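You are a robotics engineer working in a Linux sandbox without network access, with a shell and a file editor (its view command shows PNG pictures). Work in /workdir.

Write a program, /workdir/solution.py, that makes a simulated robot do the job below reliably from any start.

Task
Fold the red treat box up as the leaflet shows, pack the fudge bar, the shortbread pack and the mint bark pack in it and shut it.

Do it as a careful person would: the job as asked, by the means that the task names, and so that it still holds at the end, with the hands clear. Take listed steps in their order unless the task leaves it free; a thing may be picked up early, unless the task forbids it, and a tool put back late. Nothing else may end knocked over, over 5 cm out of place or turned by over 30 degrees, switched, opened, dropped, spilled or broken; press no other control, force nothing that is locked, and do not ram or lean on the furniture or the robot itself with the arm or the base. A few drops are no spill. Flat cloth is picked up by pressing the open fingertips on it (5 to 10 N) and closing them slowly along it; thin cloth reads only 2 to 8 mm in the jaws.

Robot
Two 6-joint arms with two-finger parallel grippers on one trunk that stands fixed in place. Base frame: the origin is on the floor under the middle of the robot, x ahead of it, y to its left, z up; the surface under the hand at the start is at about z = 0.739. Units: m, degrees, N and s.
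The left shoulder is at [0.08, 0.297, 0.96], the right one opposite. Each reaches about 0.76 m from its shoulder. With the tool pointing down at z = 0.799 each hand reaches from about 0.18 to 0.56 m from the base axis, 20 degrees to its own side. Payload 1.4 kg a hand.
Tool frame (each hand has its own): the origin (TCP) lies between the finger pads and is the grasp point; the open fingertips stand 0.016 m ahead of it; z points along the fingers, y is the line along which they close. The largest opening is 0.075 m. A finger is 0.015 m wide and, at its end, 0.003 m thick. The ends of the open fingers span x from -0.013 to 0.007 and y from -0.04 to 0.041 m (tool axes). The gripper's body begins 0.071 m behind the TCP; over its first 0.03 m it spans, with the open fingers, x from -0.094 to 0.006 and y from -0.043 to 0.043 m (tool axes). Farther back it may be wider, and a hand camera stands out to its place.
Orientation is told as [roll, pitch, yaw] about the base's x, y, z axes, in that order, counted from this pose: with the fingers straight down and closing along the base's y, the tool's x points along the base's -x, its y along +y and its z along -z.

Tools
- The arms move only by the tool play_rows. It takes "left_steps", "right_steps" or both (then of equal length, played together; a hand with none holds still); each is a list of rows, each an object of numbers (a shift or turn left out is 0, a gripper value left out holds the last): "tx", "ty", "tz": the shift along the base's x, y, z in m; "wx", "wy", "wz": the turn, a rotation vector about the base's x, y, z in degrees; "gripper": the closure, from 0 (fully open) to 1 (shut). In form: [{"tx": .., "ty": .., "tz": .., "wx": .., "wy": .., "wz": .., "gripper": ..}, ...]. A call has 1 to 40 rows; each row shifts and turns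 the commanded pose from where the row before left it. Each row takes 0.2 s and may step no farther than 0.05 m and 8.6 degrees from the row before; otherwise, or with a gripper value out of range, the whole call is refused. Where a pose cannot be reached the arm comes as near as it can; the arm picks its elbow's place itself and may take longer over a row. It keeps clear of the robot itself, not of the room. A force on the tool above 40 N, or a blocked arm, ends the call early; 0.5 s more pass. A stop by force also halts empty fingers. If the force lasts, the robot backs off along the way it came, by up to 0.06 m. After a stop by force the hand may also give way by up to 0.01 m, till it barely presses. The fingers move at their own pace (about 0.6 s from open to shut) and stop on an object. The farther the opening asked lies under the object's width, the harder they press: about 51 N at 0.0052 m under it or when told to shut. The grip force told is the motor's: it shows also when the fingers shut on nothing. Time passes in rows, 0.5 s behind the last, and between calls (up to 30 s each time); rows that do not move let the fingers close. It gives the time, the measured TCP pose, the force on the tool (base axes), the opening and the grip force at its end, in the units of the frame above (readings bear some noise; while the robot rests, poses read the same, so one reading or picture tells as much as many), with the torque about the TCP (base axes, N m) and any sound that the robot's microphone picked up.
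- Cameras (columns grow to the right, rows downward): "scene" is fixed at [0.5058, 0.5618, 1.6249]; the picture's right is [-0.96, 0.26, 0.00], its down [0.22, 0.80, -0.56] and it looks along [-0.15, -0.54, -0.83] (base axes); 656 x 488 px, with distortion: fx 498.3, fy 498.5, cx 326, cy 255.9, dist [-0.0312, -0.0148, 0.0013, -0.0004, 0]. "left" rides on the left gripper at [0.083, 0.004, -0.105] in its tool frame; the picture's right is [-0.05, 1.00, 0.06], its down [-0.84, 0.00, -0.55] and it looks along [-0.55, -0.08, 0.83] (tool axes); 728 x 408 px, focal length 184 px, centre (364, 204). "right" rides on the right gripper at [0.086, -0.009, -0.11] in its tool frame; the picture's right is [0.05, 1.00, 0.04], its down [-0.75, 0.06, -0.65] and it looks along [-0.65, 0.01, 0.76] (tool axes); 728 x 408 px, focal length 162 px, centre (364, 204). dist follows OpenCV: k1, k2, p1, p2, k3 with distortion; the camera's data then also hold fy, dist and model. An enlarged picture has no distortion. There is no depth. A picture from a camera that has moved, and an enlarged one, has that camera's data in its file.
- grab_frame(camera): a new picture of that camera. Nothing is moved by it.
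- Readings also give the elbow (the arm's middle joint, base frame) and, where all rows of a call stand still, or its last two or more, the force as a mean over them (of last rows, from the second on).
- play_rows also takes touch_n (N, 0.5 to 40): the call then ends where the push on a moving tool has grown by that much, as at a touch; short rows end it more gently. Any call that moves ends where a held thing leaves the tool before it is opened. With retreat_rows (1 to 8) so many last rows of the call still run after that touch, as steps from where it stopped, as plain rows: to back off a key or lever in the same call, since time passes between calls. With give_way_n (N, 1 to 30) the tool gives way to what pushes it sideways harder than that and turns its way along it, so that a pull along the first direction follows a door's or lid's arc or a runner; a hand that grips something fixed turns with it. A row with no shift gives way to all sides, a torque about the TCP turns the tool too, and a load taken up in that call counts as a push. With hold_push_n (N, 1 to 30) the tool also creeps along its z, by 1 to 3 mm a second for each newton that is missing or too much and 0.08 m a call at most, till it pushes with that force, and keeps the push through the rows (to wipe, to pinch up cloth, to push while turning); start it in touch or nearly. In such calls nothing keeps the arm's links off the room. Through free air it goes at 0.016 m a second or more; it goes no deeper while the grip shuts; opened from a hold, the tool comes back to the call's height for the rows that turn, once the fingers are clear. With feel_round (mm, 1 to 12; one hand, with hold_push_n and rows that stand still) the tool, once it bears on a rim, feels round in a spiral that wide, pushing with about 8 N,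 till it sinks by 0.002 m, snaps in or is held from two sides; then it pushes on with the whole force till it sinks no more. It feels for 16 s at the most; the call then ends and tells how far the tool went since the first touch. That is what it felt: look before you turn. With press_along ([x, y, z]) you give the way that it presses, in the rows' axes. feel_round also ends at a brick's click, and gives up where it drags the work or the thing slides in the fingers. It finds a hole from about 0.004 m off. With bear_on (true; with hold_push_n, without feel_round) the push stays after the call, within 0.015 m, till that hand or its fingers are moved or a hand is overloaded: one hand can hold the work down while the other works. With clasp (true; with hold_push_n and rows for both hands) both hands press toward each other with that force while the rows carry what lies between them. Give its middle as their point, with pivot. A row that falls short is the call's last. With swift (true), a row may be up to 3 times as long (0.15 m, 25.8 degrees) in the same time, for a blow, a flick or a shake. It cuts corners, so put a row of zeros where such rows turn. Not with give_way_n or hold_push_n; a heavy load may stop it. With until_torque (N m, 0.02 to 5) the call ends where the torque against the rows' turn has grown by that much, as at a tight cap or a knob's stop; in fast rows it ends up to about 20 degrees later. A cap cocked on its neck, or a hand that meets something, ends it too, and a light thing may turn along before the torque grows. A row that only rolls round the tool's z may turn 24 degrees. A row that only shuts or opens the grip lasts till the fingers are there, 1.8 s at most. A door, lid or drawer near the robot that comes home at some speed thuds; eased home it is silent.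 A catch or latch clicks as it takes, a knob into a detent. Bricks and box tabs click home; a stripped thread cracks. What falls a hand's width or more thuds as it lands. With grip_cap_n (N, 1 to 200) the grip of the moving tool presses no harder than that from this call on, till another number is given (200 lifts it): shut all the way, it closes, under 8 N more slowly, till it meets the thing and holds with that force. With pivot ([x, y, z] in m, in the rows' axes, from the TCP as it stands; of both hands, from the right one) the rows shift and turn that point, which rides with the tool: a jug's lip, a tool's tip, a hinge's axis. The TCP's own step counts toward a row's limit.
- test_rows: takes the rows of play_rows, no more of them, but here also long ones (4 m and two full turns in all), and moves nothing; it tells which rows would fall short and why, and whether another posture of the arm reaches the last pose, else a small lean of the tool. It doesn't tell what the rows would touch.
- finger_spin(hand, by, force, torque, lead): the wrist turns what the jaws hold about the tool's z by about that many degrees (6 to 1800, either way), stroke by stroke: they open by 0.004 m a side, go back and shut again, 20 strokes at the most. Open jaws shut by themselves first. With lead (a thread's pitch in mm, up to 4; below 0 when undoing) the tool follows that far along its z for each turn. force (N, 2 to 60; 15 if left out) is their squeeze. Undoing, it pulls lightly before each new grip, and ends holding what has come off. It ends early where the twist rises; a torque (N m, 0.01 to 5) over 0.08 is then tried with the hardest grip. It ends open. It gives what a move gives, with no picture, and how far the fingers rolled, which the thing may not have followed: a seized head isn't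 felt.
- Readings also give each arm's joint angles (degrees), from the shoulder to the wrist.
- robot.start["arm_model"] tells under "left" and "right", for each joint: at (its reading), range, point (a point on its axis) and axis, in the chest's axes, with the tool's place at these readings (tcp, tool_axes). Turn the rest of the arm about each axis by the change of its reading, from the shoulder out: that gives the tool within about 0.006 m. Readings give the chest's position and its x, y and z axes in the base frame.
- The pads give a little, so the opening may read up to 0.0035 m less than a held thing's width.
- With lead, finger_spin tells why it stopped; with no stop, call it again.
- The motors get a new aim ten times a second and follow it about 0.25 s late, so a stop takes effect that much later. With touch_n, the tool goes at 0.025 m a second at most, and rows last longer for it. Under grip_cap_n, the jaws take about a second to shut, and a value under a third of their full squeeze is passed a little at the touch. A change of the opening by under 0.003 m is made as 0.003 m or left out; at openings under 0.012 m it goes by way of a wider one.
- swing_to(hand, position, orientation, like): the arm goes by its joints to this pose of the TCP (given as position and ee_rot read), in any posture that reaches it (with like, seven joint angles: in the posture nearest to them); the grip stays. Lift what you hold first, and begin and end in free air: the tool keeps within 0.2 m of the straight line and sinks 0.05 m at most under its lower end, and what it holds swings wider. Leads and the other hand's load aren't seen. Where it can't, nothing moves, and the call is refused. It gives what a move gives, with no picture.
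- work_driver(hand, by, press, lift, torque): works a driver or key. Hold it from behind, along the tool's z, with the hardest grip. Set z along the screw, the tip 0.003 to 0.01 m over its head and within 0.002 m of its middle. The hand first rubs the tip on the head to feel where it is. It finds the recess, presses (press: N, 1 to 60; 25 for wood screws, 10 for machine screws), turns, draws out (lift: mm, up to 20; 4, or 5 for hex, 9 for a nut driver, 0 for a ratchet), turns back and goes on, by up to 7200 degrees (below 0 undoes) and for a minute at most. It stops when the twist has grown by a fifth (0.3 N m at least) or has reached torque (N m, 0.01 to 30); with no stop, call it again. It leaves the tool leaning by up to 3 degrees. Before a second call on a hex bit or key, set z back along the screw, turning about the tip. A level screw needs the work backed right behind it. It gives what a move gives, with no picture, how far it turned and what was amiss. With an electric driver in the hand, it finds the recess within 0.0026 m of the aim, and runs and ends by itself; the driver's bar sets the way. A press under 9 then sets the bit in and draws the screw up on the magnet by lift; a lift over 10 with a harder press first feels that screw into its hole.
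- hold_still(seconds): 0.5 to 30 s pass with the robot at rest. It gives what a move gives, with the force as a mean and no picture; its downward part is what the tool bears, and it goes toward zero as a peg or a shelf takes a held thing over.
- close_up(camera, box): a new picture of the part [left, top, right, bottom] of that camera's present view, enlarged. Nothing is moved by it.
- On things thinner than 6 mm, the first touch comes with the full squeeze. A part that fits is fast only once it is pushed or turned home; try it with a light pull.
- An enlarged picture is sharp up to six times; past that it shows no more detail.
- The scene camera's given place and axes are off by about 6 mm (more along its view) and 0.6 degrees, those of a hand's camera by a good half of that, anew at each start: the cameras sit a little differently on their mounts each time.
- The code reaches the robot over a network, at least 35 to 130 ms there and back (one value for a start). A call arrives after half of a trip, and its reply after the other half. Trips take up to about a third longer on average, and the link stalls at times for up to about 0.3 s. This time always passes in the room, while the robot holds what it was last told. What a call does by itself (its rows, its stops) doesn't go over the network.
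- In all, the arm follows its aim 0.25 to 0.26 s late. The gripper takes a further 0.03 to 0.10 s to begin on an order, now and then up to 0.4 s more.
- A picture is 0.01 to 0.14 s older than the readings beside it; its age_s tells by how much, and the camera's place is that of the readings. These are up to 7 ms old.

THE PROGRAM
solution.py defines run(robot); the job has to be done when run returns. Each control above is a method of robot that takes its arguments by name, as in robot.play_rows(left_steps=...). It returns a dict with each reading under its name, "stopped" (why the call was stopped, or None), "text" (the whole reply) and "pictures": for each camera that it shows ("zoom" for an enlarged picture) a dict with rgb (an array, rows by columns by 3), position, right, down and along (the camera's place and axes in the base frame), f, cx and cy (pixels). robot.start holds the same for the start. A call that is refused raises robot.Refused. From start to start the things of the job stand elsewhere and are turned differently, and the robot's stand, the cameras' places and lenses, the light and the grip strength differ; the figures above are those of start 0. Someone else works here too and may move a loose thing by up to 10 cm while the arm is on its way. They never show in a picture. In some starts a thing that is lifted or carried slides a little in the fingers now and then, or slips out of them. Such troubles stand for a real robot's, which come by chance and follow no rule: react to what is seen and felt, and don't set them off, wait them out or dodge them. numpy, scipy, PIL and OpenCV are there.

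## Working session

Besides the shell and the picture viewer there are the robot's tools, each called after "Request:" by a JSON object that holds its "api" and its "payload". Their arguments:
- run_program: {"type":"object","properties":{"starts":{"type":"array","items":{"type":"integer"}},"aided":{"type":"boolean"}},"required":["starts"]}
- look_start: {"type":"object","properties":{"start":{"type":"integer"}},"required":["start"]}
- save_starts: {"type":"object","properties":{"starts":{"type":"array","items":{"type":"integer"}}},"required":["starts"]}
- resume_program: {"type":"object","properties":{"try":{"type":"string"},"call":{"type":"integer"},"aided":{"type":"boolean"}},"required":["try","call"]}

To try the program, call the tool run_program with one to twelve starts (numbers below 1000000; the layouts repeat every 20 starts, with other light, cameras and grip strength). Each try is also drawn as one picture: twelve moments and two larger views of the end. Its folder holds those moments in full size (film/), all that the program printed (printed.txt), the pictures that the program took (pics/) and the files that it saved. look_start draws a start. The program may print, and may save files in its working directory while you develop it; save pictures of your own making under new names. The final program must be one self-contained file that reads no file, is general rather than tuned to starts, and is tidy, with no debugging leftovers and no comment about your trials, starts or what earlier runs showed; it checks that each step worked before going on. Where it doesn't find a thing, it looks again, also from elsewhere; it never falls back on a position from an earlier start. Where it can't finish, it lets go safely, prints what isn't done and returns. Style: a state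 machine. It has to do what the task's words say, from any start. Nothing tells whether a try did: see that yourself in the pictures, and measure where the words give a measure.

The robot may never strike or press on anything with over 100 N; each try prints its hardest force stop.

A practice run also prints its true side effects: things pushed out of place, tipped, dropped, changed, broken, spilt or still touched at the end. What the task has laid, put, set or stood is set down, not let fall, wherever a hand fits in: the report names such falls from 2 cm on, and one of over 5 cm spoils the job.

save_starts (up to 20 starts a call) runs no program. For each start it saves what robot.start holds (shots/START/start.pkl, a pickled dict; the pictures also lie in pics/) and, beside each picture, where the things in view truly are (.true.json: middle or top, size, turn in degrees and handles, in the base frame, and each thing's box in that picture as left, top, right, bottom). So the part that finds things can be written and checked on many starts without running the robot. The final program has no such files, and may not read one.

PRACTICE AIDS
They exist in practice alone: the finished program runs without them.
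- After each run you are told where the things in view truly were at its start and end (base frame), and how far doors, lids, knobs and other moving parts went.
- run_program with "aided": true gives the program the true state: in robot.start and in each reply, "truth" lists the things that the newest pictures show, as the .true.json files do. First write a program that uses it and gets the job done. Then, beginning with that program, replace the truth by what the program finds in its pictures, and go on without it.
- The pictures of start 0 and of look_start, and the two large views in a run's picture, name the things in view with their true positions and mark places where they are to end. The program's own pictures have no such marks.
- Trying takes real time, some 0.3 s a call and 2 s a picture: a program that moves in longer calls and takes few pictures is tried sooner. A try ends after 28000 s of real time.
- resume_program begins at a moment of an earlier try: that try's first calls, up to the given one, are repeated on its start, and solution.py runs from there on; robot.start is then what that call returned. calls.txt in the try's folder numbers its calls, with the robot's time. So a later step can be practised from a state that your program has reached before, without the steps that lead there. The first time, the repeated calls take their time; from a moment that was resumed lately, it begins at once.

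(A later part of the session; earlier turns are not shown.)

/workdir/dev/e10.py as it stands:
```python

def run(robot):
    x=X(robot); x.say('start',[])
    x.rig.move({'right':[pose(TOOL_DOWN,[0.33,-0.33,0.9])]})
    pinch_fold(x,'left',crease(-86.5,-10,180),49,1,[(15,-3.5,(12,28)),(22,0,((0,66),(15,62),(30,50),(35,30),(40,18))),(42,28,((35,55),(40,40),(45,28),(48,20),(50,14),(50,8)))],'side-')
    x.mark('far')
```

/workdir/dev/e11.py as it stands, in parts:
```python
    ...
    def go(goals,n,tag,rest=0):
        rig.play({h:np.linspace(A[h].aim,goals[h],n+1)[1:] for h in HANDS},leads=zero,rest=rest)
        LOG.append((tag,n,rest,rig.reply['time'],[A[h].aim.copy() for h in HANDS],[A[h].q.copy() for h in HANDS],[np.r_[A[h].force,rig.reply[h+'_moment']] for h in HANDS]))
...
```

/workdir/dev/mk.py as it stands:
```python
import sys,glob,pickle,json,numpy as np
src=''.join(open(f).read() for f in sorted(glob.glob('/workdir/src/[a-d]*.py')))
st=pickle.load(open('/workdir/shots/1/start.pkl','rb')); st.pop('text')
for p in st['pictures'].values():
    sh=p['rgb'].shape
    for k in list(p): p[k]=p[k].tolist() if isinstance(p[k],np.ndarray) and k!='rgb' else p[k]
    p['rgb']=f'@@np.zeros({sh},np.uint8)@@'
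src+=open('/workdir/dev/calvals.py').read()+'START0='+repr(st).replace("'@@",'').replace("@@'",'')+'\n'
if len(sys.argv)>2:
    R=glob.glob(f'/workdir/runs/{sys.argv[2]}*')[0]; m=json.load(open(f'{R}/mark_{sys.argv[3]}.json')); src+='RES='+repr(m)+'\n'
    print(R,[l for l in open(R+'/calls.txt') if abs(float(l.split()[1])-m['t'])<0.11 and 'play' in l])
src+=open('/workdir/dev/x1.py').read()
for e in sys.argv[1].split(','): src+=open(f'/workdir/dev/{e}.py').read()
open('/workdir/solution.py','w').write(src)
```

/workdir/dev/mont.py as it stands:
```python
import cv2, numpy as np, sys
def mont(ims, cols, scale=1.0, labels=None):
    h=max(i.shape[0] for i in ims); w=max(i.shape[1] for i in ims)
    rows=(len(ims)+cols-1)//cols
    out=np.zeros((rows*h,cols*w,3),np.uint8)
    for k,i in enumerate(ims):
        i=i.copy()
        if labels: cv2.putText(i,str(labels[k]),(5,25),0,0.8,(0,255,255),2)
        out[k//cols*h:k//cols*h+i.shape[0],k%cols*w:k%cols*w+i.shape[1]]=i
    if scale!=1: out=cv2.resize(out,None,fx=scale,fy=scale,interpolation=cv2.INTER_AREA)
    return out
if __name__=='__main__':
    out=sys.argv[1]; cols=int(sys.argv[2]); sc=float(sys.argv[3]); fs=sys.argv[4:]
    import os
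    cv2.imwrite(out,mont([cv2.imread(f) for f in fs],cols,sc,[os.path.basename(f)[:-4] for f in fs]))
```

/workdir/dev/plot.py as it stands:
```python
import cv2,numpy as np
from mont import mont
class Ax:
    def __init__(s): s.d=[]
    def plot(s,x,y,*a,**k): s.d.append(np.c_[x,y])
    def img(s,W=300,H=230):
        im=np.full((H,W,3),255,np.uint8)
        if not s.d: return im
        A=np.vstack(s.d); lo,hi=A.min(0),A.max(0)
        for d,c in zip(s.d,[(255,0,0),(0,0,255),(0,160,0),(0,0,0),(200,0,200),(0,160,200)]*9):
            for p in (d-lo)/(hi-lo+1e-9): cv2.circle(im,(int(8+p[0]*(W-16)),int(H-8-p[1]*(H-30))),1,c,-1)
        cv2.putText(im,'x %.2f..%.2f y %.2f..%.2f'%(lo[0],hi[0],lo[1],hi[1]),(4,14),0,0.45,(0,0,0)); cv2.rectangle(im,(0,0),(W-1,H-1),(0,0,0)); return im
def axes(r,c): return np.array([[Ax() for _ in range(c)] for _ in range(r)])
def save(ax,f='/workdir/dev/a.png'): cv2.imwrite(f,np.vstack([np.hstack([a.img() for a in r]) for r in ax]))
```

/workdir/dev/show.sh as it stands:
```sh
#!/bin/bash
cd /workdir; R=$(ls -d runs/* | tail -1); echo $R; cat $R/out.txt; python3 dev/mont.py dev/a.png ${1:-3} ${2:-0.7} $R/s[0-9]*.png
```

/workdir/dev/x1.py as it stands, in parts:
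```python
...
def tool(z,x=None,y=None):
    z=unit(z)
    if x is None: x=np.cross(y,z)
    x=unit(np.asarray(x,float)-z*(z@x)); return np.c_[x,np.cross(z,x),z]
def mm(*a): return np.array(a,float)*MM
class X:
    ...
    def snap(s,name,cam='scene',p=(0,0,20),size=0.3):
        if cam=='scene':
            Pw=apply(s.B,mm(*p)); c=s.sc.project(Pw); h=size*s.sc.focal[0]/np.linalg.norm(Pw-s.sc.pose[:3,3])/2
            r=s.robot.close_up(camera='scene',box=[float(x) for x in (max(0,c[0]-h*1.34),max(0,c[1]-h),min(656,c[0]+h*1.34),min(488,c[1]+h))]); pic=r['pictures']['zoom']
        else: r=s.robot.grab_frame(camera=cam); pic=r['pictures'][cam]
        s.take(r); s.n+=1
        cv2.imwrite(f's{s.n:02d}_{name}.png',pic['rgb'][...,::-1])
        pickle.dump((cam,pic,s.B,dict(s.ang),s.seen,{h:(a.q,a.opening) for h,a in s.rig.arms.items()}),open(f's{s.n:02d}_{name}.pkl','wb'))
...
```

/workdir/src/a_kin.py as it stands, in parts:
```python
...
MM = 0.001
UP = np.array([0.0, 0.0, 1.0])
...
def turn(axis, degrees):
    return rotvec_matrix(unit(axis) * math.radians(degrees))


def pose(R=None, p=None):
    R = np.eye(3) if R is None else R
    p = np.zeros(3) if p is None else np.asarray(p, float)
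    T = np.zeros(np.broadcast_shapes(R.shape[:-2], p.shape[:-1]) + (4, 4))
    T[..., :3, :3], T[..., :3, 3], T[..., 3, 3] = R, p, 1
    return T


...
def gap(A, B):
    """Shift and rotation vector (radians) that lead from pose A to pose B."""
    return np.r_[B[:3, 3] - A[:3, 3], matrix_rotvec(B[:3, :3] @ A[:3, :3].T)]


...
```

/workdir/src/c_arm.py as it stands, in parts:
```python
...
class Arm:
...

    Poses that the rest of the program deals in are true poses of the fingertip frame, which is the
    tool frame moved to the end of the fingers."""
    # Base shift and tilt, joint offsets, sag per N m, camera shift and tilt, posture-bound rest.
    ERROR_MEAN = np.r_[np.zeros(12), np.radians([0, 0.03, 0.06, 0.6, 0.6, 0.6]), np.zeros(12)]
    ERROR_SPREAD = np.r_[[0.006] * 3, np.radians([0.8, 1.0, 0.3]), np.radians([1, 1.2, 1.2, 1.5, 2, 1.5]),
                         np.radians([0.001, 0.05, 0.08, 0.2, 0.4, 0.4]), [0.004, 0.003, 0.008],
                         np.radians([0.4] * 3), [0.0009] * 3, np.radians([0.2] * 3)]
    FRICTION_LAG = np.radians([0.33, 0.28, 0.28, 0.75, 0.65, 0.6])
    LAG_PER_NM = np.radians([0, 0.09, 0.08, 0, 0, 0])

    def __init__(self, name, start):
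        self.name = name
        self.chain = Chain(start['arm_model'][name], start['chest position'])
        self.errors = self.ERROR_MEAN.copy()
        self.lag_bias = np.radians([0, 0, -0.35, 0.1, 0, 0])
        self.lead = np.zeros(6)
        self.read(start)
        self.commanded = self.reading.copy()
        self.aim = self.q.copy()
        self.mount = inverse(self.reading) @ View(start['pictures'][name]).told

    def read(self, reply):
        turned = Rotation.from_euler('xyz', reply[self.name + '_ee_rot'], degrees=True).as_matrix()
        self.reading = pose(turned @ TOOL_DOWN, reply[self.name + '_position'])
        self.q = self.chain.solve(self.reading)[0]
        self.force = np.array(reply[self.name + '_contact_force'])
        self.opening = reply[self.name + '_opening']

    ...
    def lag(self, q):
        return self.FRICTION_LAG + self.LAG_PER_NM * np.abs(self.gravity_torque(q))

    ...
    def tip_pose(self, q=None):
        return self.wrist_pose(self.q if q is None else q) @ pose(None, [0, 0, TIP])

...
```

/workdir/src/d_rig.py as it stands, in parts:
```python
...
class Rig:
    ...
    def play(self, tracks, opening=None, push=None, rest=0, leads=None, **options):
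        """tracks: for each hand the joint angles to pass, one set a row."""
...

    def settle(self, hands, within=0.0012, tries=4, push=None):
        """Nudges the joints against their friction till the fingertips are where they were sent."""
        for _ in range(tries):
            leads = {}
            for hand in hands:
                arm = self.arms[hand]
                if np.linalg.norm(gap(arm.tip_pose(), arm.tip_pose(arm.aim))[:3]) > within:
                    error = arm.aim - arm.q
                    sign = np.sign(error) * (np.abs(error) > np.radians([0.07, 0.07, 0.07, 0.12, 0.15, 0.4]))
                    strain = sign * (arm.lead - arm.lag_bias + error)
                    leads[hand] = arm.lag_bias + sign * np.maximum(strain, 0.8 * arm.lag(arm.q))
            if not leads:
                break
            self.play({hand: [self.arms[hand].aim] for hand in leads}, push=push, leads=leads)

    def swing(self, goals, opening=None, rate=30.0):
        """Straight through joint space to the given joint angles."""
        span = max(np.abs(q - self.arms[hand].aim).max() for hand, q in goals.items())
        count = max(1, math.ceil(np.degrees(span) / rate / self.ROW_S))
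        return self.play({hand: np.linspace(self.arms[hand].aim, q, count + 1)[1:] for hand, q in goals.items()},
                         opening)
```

View /workdir/dev/a.png

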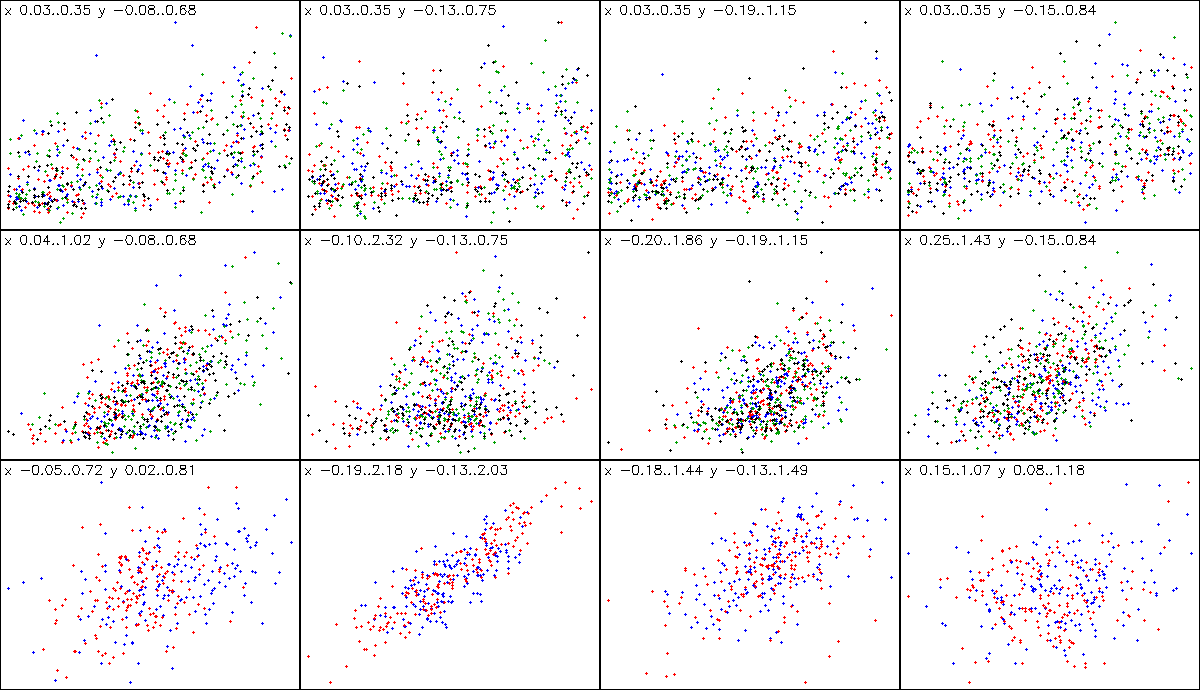

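```bash
cd /workdir && python3 - <<'E'
s=open('src/c_arm.py').read()
s=s.replace("np.radians([0.33, 0.28, 0.28, 0.75, 0.65, 0.6])","np.radians([0.35, 0.55, 0.27, 0.58, 0.62, 0.6])").replace("np.radians([0, 0.09, 0.08, 0, 0, 0])","np.radians([0, 0.055, 0.12, 0.28, 0.2, 0])").replace("np.radians([0, 0, -0.35, 0.1, 0, 0])","np.zeros(6)")
open('src/c_arm.py','w').write(s)
s=open('src/d_rig.py').read()
i=s.index('    def settle');j=s.index('    def swing')
s=s[:i]+'''    def settle(self, hands, within=0.0012, tries=4, push=None):
        """Nudges the joints against their friction till the fingertips are where they were sent."""
        self.play({hand: [] for hand in hands}, rest=1)
        for _ in range(tries):
            leads = {}
            for hand in hands:
                arm = self.arms[hand]
                if np.linalg.norm(gap(arm.tip_pose(), arm.tip_pose(arm.aim))[:3]) > within:
                    error = arm.aim - arm.q
                    sign = np.sign(error) * (np.abs(error) > np.radians([0.07, 0.07, 0.07, 0.12, 0.15, 0.4]))
                    strain = sign * (arm.lead + error)
                    leads[hand] = sign * np.maximum(strain, 0.85 * arm.lag(arm.q))
            if not leads:
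                break
            self.play({hand: [self.arms[hand].aim] for hand in leads}, push=push, leads=leads, rest=1)

'''+s[j:]
open('src/d_rig.py','w').write(s)
E
cat > dev/p1.py <<'E'

def crease(u,v,out): return pose(turn(UP,out),mm(u,v,0))
def pinch_fold(x,h,C,L,sg,stages,name,F=25):
    "C: crease frame in box frame (x outward); sg: tool y = sg*outward"
    arm=x.rig.arms[h]
    def hand(psi,w,d,z=1.0):
        c,s=math.cos(psi/57.3),math.sin(psi/57.3); e=np.array([c,0,s])
        return B@C@pose(tool([s,0,-c],y=sg*e),(np.array([-d,0,z])+e*w/2)*MM)
    def push(f,w,fx=0): return (*(C[:3,:3]@[fx,0,-f]),-sg*w/2)
    for k,(d,p0,steps) in enumerate(stages):
        B=x.B.copy()
        if p0<0:
            x.swing(h,hand(-4,74,d+4,70),opening=74)
            x.go(h,hand(-4,74,d+4,10),settle=3,tag='above')
            x.go(h,hand(p0,74,d+4),speed=0.02,push=push(3,-74)); w=L+d
            x.go(h,hand(p0,w,d),opening=w,speed=0.02,push=push(3,-w),rest=1)
            x.go(h,hand(p0,w,d),push=push(F,w*0.8))
            x.go(h,hand(p0,w,d),opening=0,push=push(F,w*0.8,-3),grip_cap_n=9,rest=2,tag='pinch')
            for a in steps:
                w=arm.opening*1000
                x.go(h,hand(a,w-1,d),spin=25,push=push(F,w,-3),tag=f'up{a}')
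        else:
            x.go(h,hand(p0,74,d,7),settle=3,tag='above')
            x.go(h,hand(p0,74,d),speed=0.02,push=push(4,74))
            x.go(h,hand(p0,74,d),push=push(16,74),tag='set')
            for a,w in steps:
                x.go(h,hand(a,w,d),opening=w,grip_cap_n=14,speed=0.02,push=push(16,w),tag=f'{a}w{w}')
        x.snap(name,h)
        x.go(h,hand(a,74,d),opening=74,push=push(5,74),speed=0.05,rest=1,tag='open')
    x.go(h,hand(10,74,d-5,15),hand(0,74,d-5,70),tag='free')
E
sed -i 's/(22,0,((0,66),(15,62),(30,50),(35,30),(40,18)))/(16,0,((0,60),(15,55),(30,44),(35,26),(40,12)))/' dev/e10.py
python3 dev/mk.py p1,e10; python3 dev/dry.py 2>&1 | tail -3
```

```text
dry ok
```

Request:
{"api": "run_program", "payload": {"starts": [1], "aided": true}}

```text
start 1: the program ran to its end; ended at 53 s after 43 calls; force stops 0; side effects: none; picture: runs/022_start1/film.png
truly, at the start (base frame, m): red treat box middle [0.365, 0.037, 0.74], turned -179.0 degrees; fudge bar middle [0.206, 0.441, 0.749], turned -117.0 degrees; red treat box inside top [0.365, 0.035, 0.742], turned -179.0 degrees; shortbread pack middle [0.525, 0.138, 0.748], turned -92.0 degrees; mint bark pack middle [0.586, -0.322, 0.748], turned 9.0 degrees; red treat box wall top middle [0.363, 0.181, 0.74], turned to -0.0 degrees (shut 90.0, open 0.0); red treat box front wall middle [0.363, 0.153, 0.74], turned to -0.0 degrees (shut 90.0, open 0.0); red treat box inner wall middle [0.362, 0.208, 0.74], turned to 0.0 degrees (shut 90.0, open 0.0); red treat box right front ear middle [0.252, 0.153, 0.74], turned to -0.0 degrees (shut 90.0, open 0.0); red treat box left front ear middle [0.474, 0.156, 0.74], turned to -0.0 degrees (shut 90.0, open 0.0); red treat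 box right back ear middle [0.255, -0.081, 0.74], turned to 0.0 degrees (shut 90.0, open 0.0); red treat box right side middle [0.253, 0.035, 0.74], turned to 0.0 degrees (shut 90.0, open 0.0); red treat box back wall middle [0.366, -0.08, 0.74], turned to -0.0 degrees (shut 90.0, open 0.0); red treat box left side middle [0.476, 0.038, 0.74], turned to 0.0 degrees (shut 90.0, open 0.0); red treat box right lid wing middle [0.267, -0.195, 0.74], turned to 0.0 degrees (shut 90.0, open 0.0); red treat box lid middle [0.368, -0.191, 0.74], turned to 0.0 degrees (shut 90.0, open 0.0)
truly, at the end (base frame, m): red treat box middle [0.355, 0.03, 0.74], turned -179.0 degrees; fudge bar middle [0.206, 0.441, 0.749], turned -117.0 degrees; red treat box inside top [0.355, 0.028, 0.742], turned -179.0 degrees; shortbread pack middle [0.525, 0.138, 0.748], turned -92.0 degrees; mint bark pack middle [0.586, -0.322, 0.748], turned 9.0 degrees; red treat box left side middle [0.465, 0.032, 0.75], turned to 22.3 degrees (shut 90.0, open 0.0); red treat box left front ear middle [0.462, 0.15, 0.75], turned to -0.0 degrees (shut 90.0, open 0.0); red treat box left back ear middle [0.467, -0.083, 0.75], turned to 0.0 degrees (shut 90.0, open 0.0); red treat box front wall middle [0.353, 0.146, 0.74], turned to 0.0 degrees (shut 90.0, open 0.0); red treat box back wall middle [0.358, -0.086, 0.74], turned to -0.0 degrees (shut 90.0, open 0.0); red treat box lid flap middle [0.363, -0.304, 0.74], turned to 0.0 degrees (shut 90.0, open 0.0); red treat box wall top middle [0.352, 0.174, 0.74], turned to -0.0 degrees (shut 90.0, open 0.0); red treat box inner wall middle [0.351, 0.201, 0.74], turned to -0.0 degrees (shut 90.0, open 0.0); red treat box lid middle [0.361, -0.197, 0.74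], turned to 0.0 degrees (shut 90.0, open 0.0); red treat box right side middle [0.244, 0.027, 0.74], turned to 0.0 degrees (shut 90.0, open 0.0); red treat box right lid wing middle [0.26, -0.203, 0.74], turned to 0.0 degrees (shut 90.0, open 0.0)
truly, parts that move: red treat box wall top turns from 90 (shut) to 0 (open) degrees: -0 at the start, -0 to -0 on the way, -0 at the end; red treat box front wall turns from 90 (shut) to 0 (open) degrees: -0 at the start, -0 to 0.1 on the way, 0 at the end; red treat box inner wall turns from 90 (shut) to 0 (open) degrees: 0 at the start, 0 to 0 on the way, -0 at the end; red treat box right front ear turns from 90 (shut) to 0 (open) degrees: -0 at the start, -0 to -0 on the way, 0 at the end; red treat box left front ear turns from 90 (shut) to 0 (open) degrees: -0 at the start, -0 to -0 on the way, -0 at the end; red treat box right back ear turns from 90 (shut) to 0 (open) degrees: 0 at the start, 0 to 0 on the way, 0 at the end; red treat box right side turns from 90 (shut) to 0 (open) degrees: 0 at the start, 0 to 0 on the way, 0 at the end; red treat box back wall turns from 90 (shut) to 0 (open) degrees: -0 at the start, -0 to -0 on the way, -0 at the end
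```

```bash
cd /workdir && dev/show.sh 2 0.8
```

```text
runs/022_start1
start t=0.0 box [365. 37.] -179.1 tilt 0 
above t=11.9 L [-104.8 -10.7 6.2] e [-0.4 -0.6 -1.2] F [-2.8 2.6 -2.9] o75.0/0N r [-0.1 -0.1 0.3] box [365. 37.] -179.2 tilt 0 
pinch t=16.4 L [-101.4 -10.1 -5.5] e [ 0.8 0.4 -4.5] F [-0.9 -1.8 23.5] o60.3/9N r [-0.7 0. -0.2] box [366. 37.] -179.4 tilt 0 
up12 t=18.3 L [-98.5 -10. 2. ] e [ 0.9 0.5 -5.2] F [-7.1 0.1 24.3] o58.1/6N r [ 1.4 -0.7 -0.4] box [366. 37.] -179.4 tilt 0 side-=19
up28 t=19.8 L [-93.6 -10.1 8.3] e [ 1.9 0.4 -6.1] F [-3.2 -1.6 26.1] o56.1/9N r [ 1.4 -1.5 -1.1] box [366. 37.] -179.4 tilt 0 side-=38
open t=21.4 L [-107.9 -11.7 18.7] e [-4.9 -1.2 0.3] F [ 4.3 -5.2 6.5] o73.7/0N r [0.1 1. 0.1] box [366. 37.] -179.4 tilt 0 side-=13
above t=26.8 L [-104.8 -11.2 5.6] e [ 2.7 -0.7 -1.4] F [-8.4 7.3 -0.2] o73.9/0N r [-0.3 -0.4 0. ] box [366. 36.] -179.4 tilt 0 side-=13
set t=28.7 L [-102.7 -13. -1.8] e [ 4.8 -2.5 -2.8] F [ 4.9 -4.1 14.4] o73.9/0N r [-0.4 -1.1 0.1] box [366. 36.] -179.4 tilt 0 side-=13
0w60 t=29.7 L [-99.2 -10.5 -1.4] e [ 1.3 -0.1 -2.4] F [-7.2 4.9 13.4] o67.1/10N r [ 0.3 -0.8 -0.1] box [366. 36.] -179.4 tilt 0 side-=15
15w55 t=31.0 L [-97.3 -10.2 7. ] e [ 0.3 0.1 -1.1] F [-4.6 0.9 16. ] o62.0/8N r [ 1. -1. -0.3] box [365. 36.] -179.3 tilt 0 side-=36
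30w44 t=32.2 L [-100.9 -9.7 11.7] e [-4.9 1.9 -0.3] F [-4.9 0.4 15.6] o49.5/4N r [ 1.8 -0.2 -0.6] box [359. 35.] -179.1 tilt 0 side-=45
35w26 t=33.4 L [-102.9 -8.7 13.3] e [-12. 3.2 4.9] F [-5.2 0.6 14.3] o44.2/13N r [ 2. 1.9 -0.4] box [356. 34.] -178.8 tilt 0 side-=47
40w12 t=34.5 L [-99.9 -8.8 13.6] e [-15.1 3.2 8.8] F [-1.9 -4.1 20.6] o44.2/13N r [ 1.6 2.7 -0.6] box [356. 34.] -178.8 tilt 0 side-=53
open t=36.5 L [-115.8 -11.1 26.2] e [-5.8 0.8 1.4] F [ 0.3 -0.6 0.8] o73.9/0N r [0.7 1.5 0.3] box [355. 33.] -178.7 tilt 0 side-=22
above t=39.4 L [-82.5 -10.7 23.4] e [-0.1 -0.1 -1. ] F [-0.2 -2.1 -3.8] o74.4/0N r [-0.3 -0.2 -0.3] box [350. 32.] -178.1 tilt 0 side-=22
set t=41.5 L [-78.3 -11.2 16. ] e [ 4.1 -0.5 -2.4] F [-0.1 1.2 18.9] o73.7/0N r [ 0.2 -1.2 -0.4] box [350. 32.] -178.1 tilt 0 side-=22
35w55 t=42.7 L [-67.2 -9.6 14.9] e [ 3.7 1.6 -1.9] F [-0.8 0.4 17. ] o54.8/0N r [ 0.8 -1.2 -0.6] box [351. 31.] -178.2 tilt 0 side-=22
40w40 t=43.8 L [-60. -9.2 11.4] e [ 2.6 2.2 -2.4] F [ 2. -2.3 22.5] o39.2/0N r [ 1. -0.4 -0.4] box [352. 31.] -178.3 tilt 0 side-=22
45w28 t=44.8 L [-54.1 -9.5 8.4] e [ 1.8 2.9 -2.5] F [ 1.9 -0.7 20.7] o26.8/0N r [ 1.6 0.1 -0.3] box [353. 31.] -178.4 tilt 0 side-=22
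48w20 t=46.2 L [-52.2 -8.7 6.3] e [ 0.3 3.9 -2.1] F [ 2.2 -1.9 20.4] o19.6/0N r [ 1.5 0.7 -0.5] box [354. 30.] -178.4 tilt 0 side-=22
50w14 t=47.5 L [-50. -8.1 4.9] e [-0.5 4.7 -1.5] F [ 2.2 -0.9 20.1] o15.4/0N r [ 1.9 1. -0.6] box [354. 30.] -178.5 tilt 0 side-=22
50w8 t=48.9 L [-47.6 -8.3 1.6] e [-0.7 5.1 -2.4] F [ 2.1 -0.3 19.9] o6.8/0N r [ 2.1 1.1 -0.6] box [355. 30.] -178.6 tilt 0 side-=22
open t=50.9 L [-71.3 -11.6 30.6] e [-3.1 1.9 1.2] F [-0.1 -0.8 0.7] o73.3/0N r [1.2 1. 0. ] box [355. 30.] -178.6 tilt 0 side-=22
free t=53.1 L [-100.9 -4.8 74.1] e [-15. 8.5 4.1] F [ 7.9 -6.7 1.1] o73.7/0N r [2.1 3.9 0.2] box [355. 30.] -178.6 tilt 0 side-=22
```

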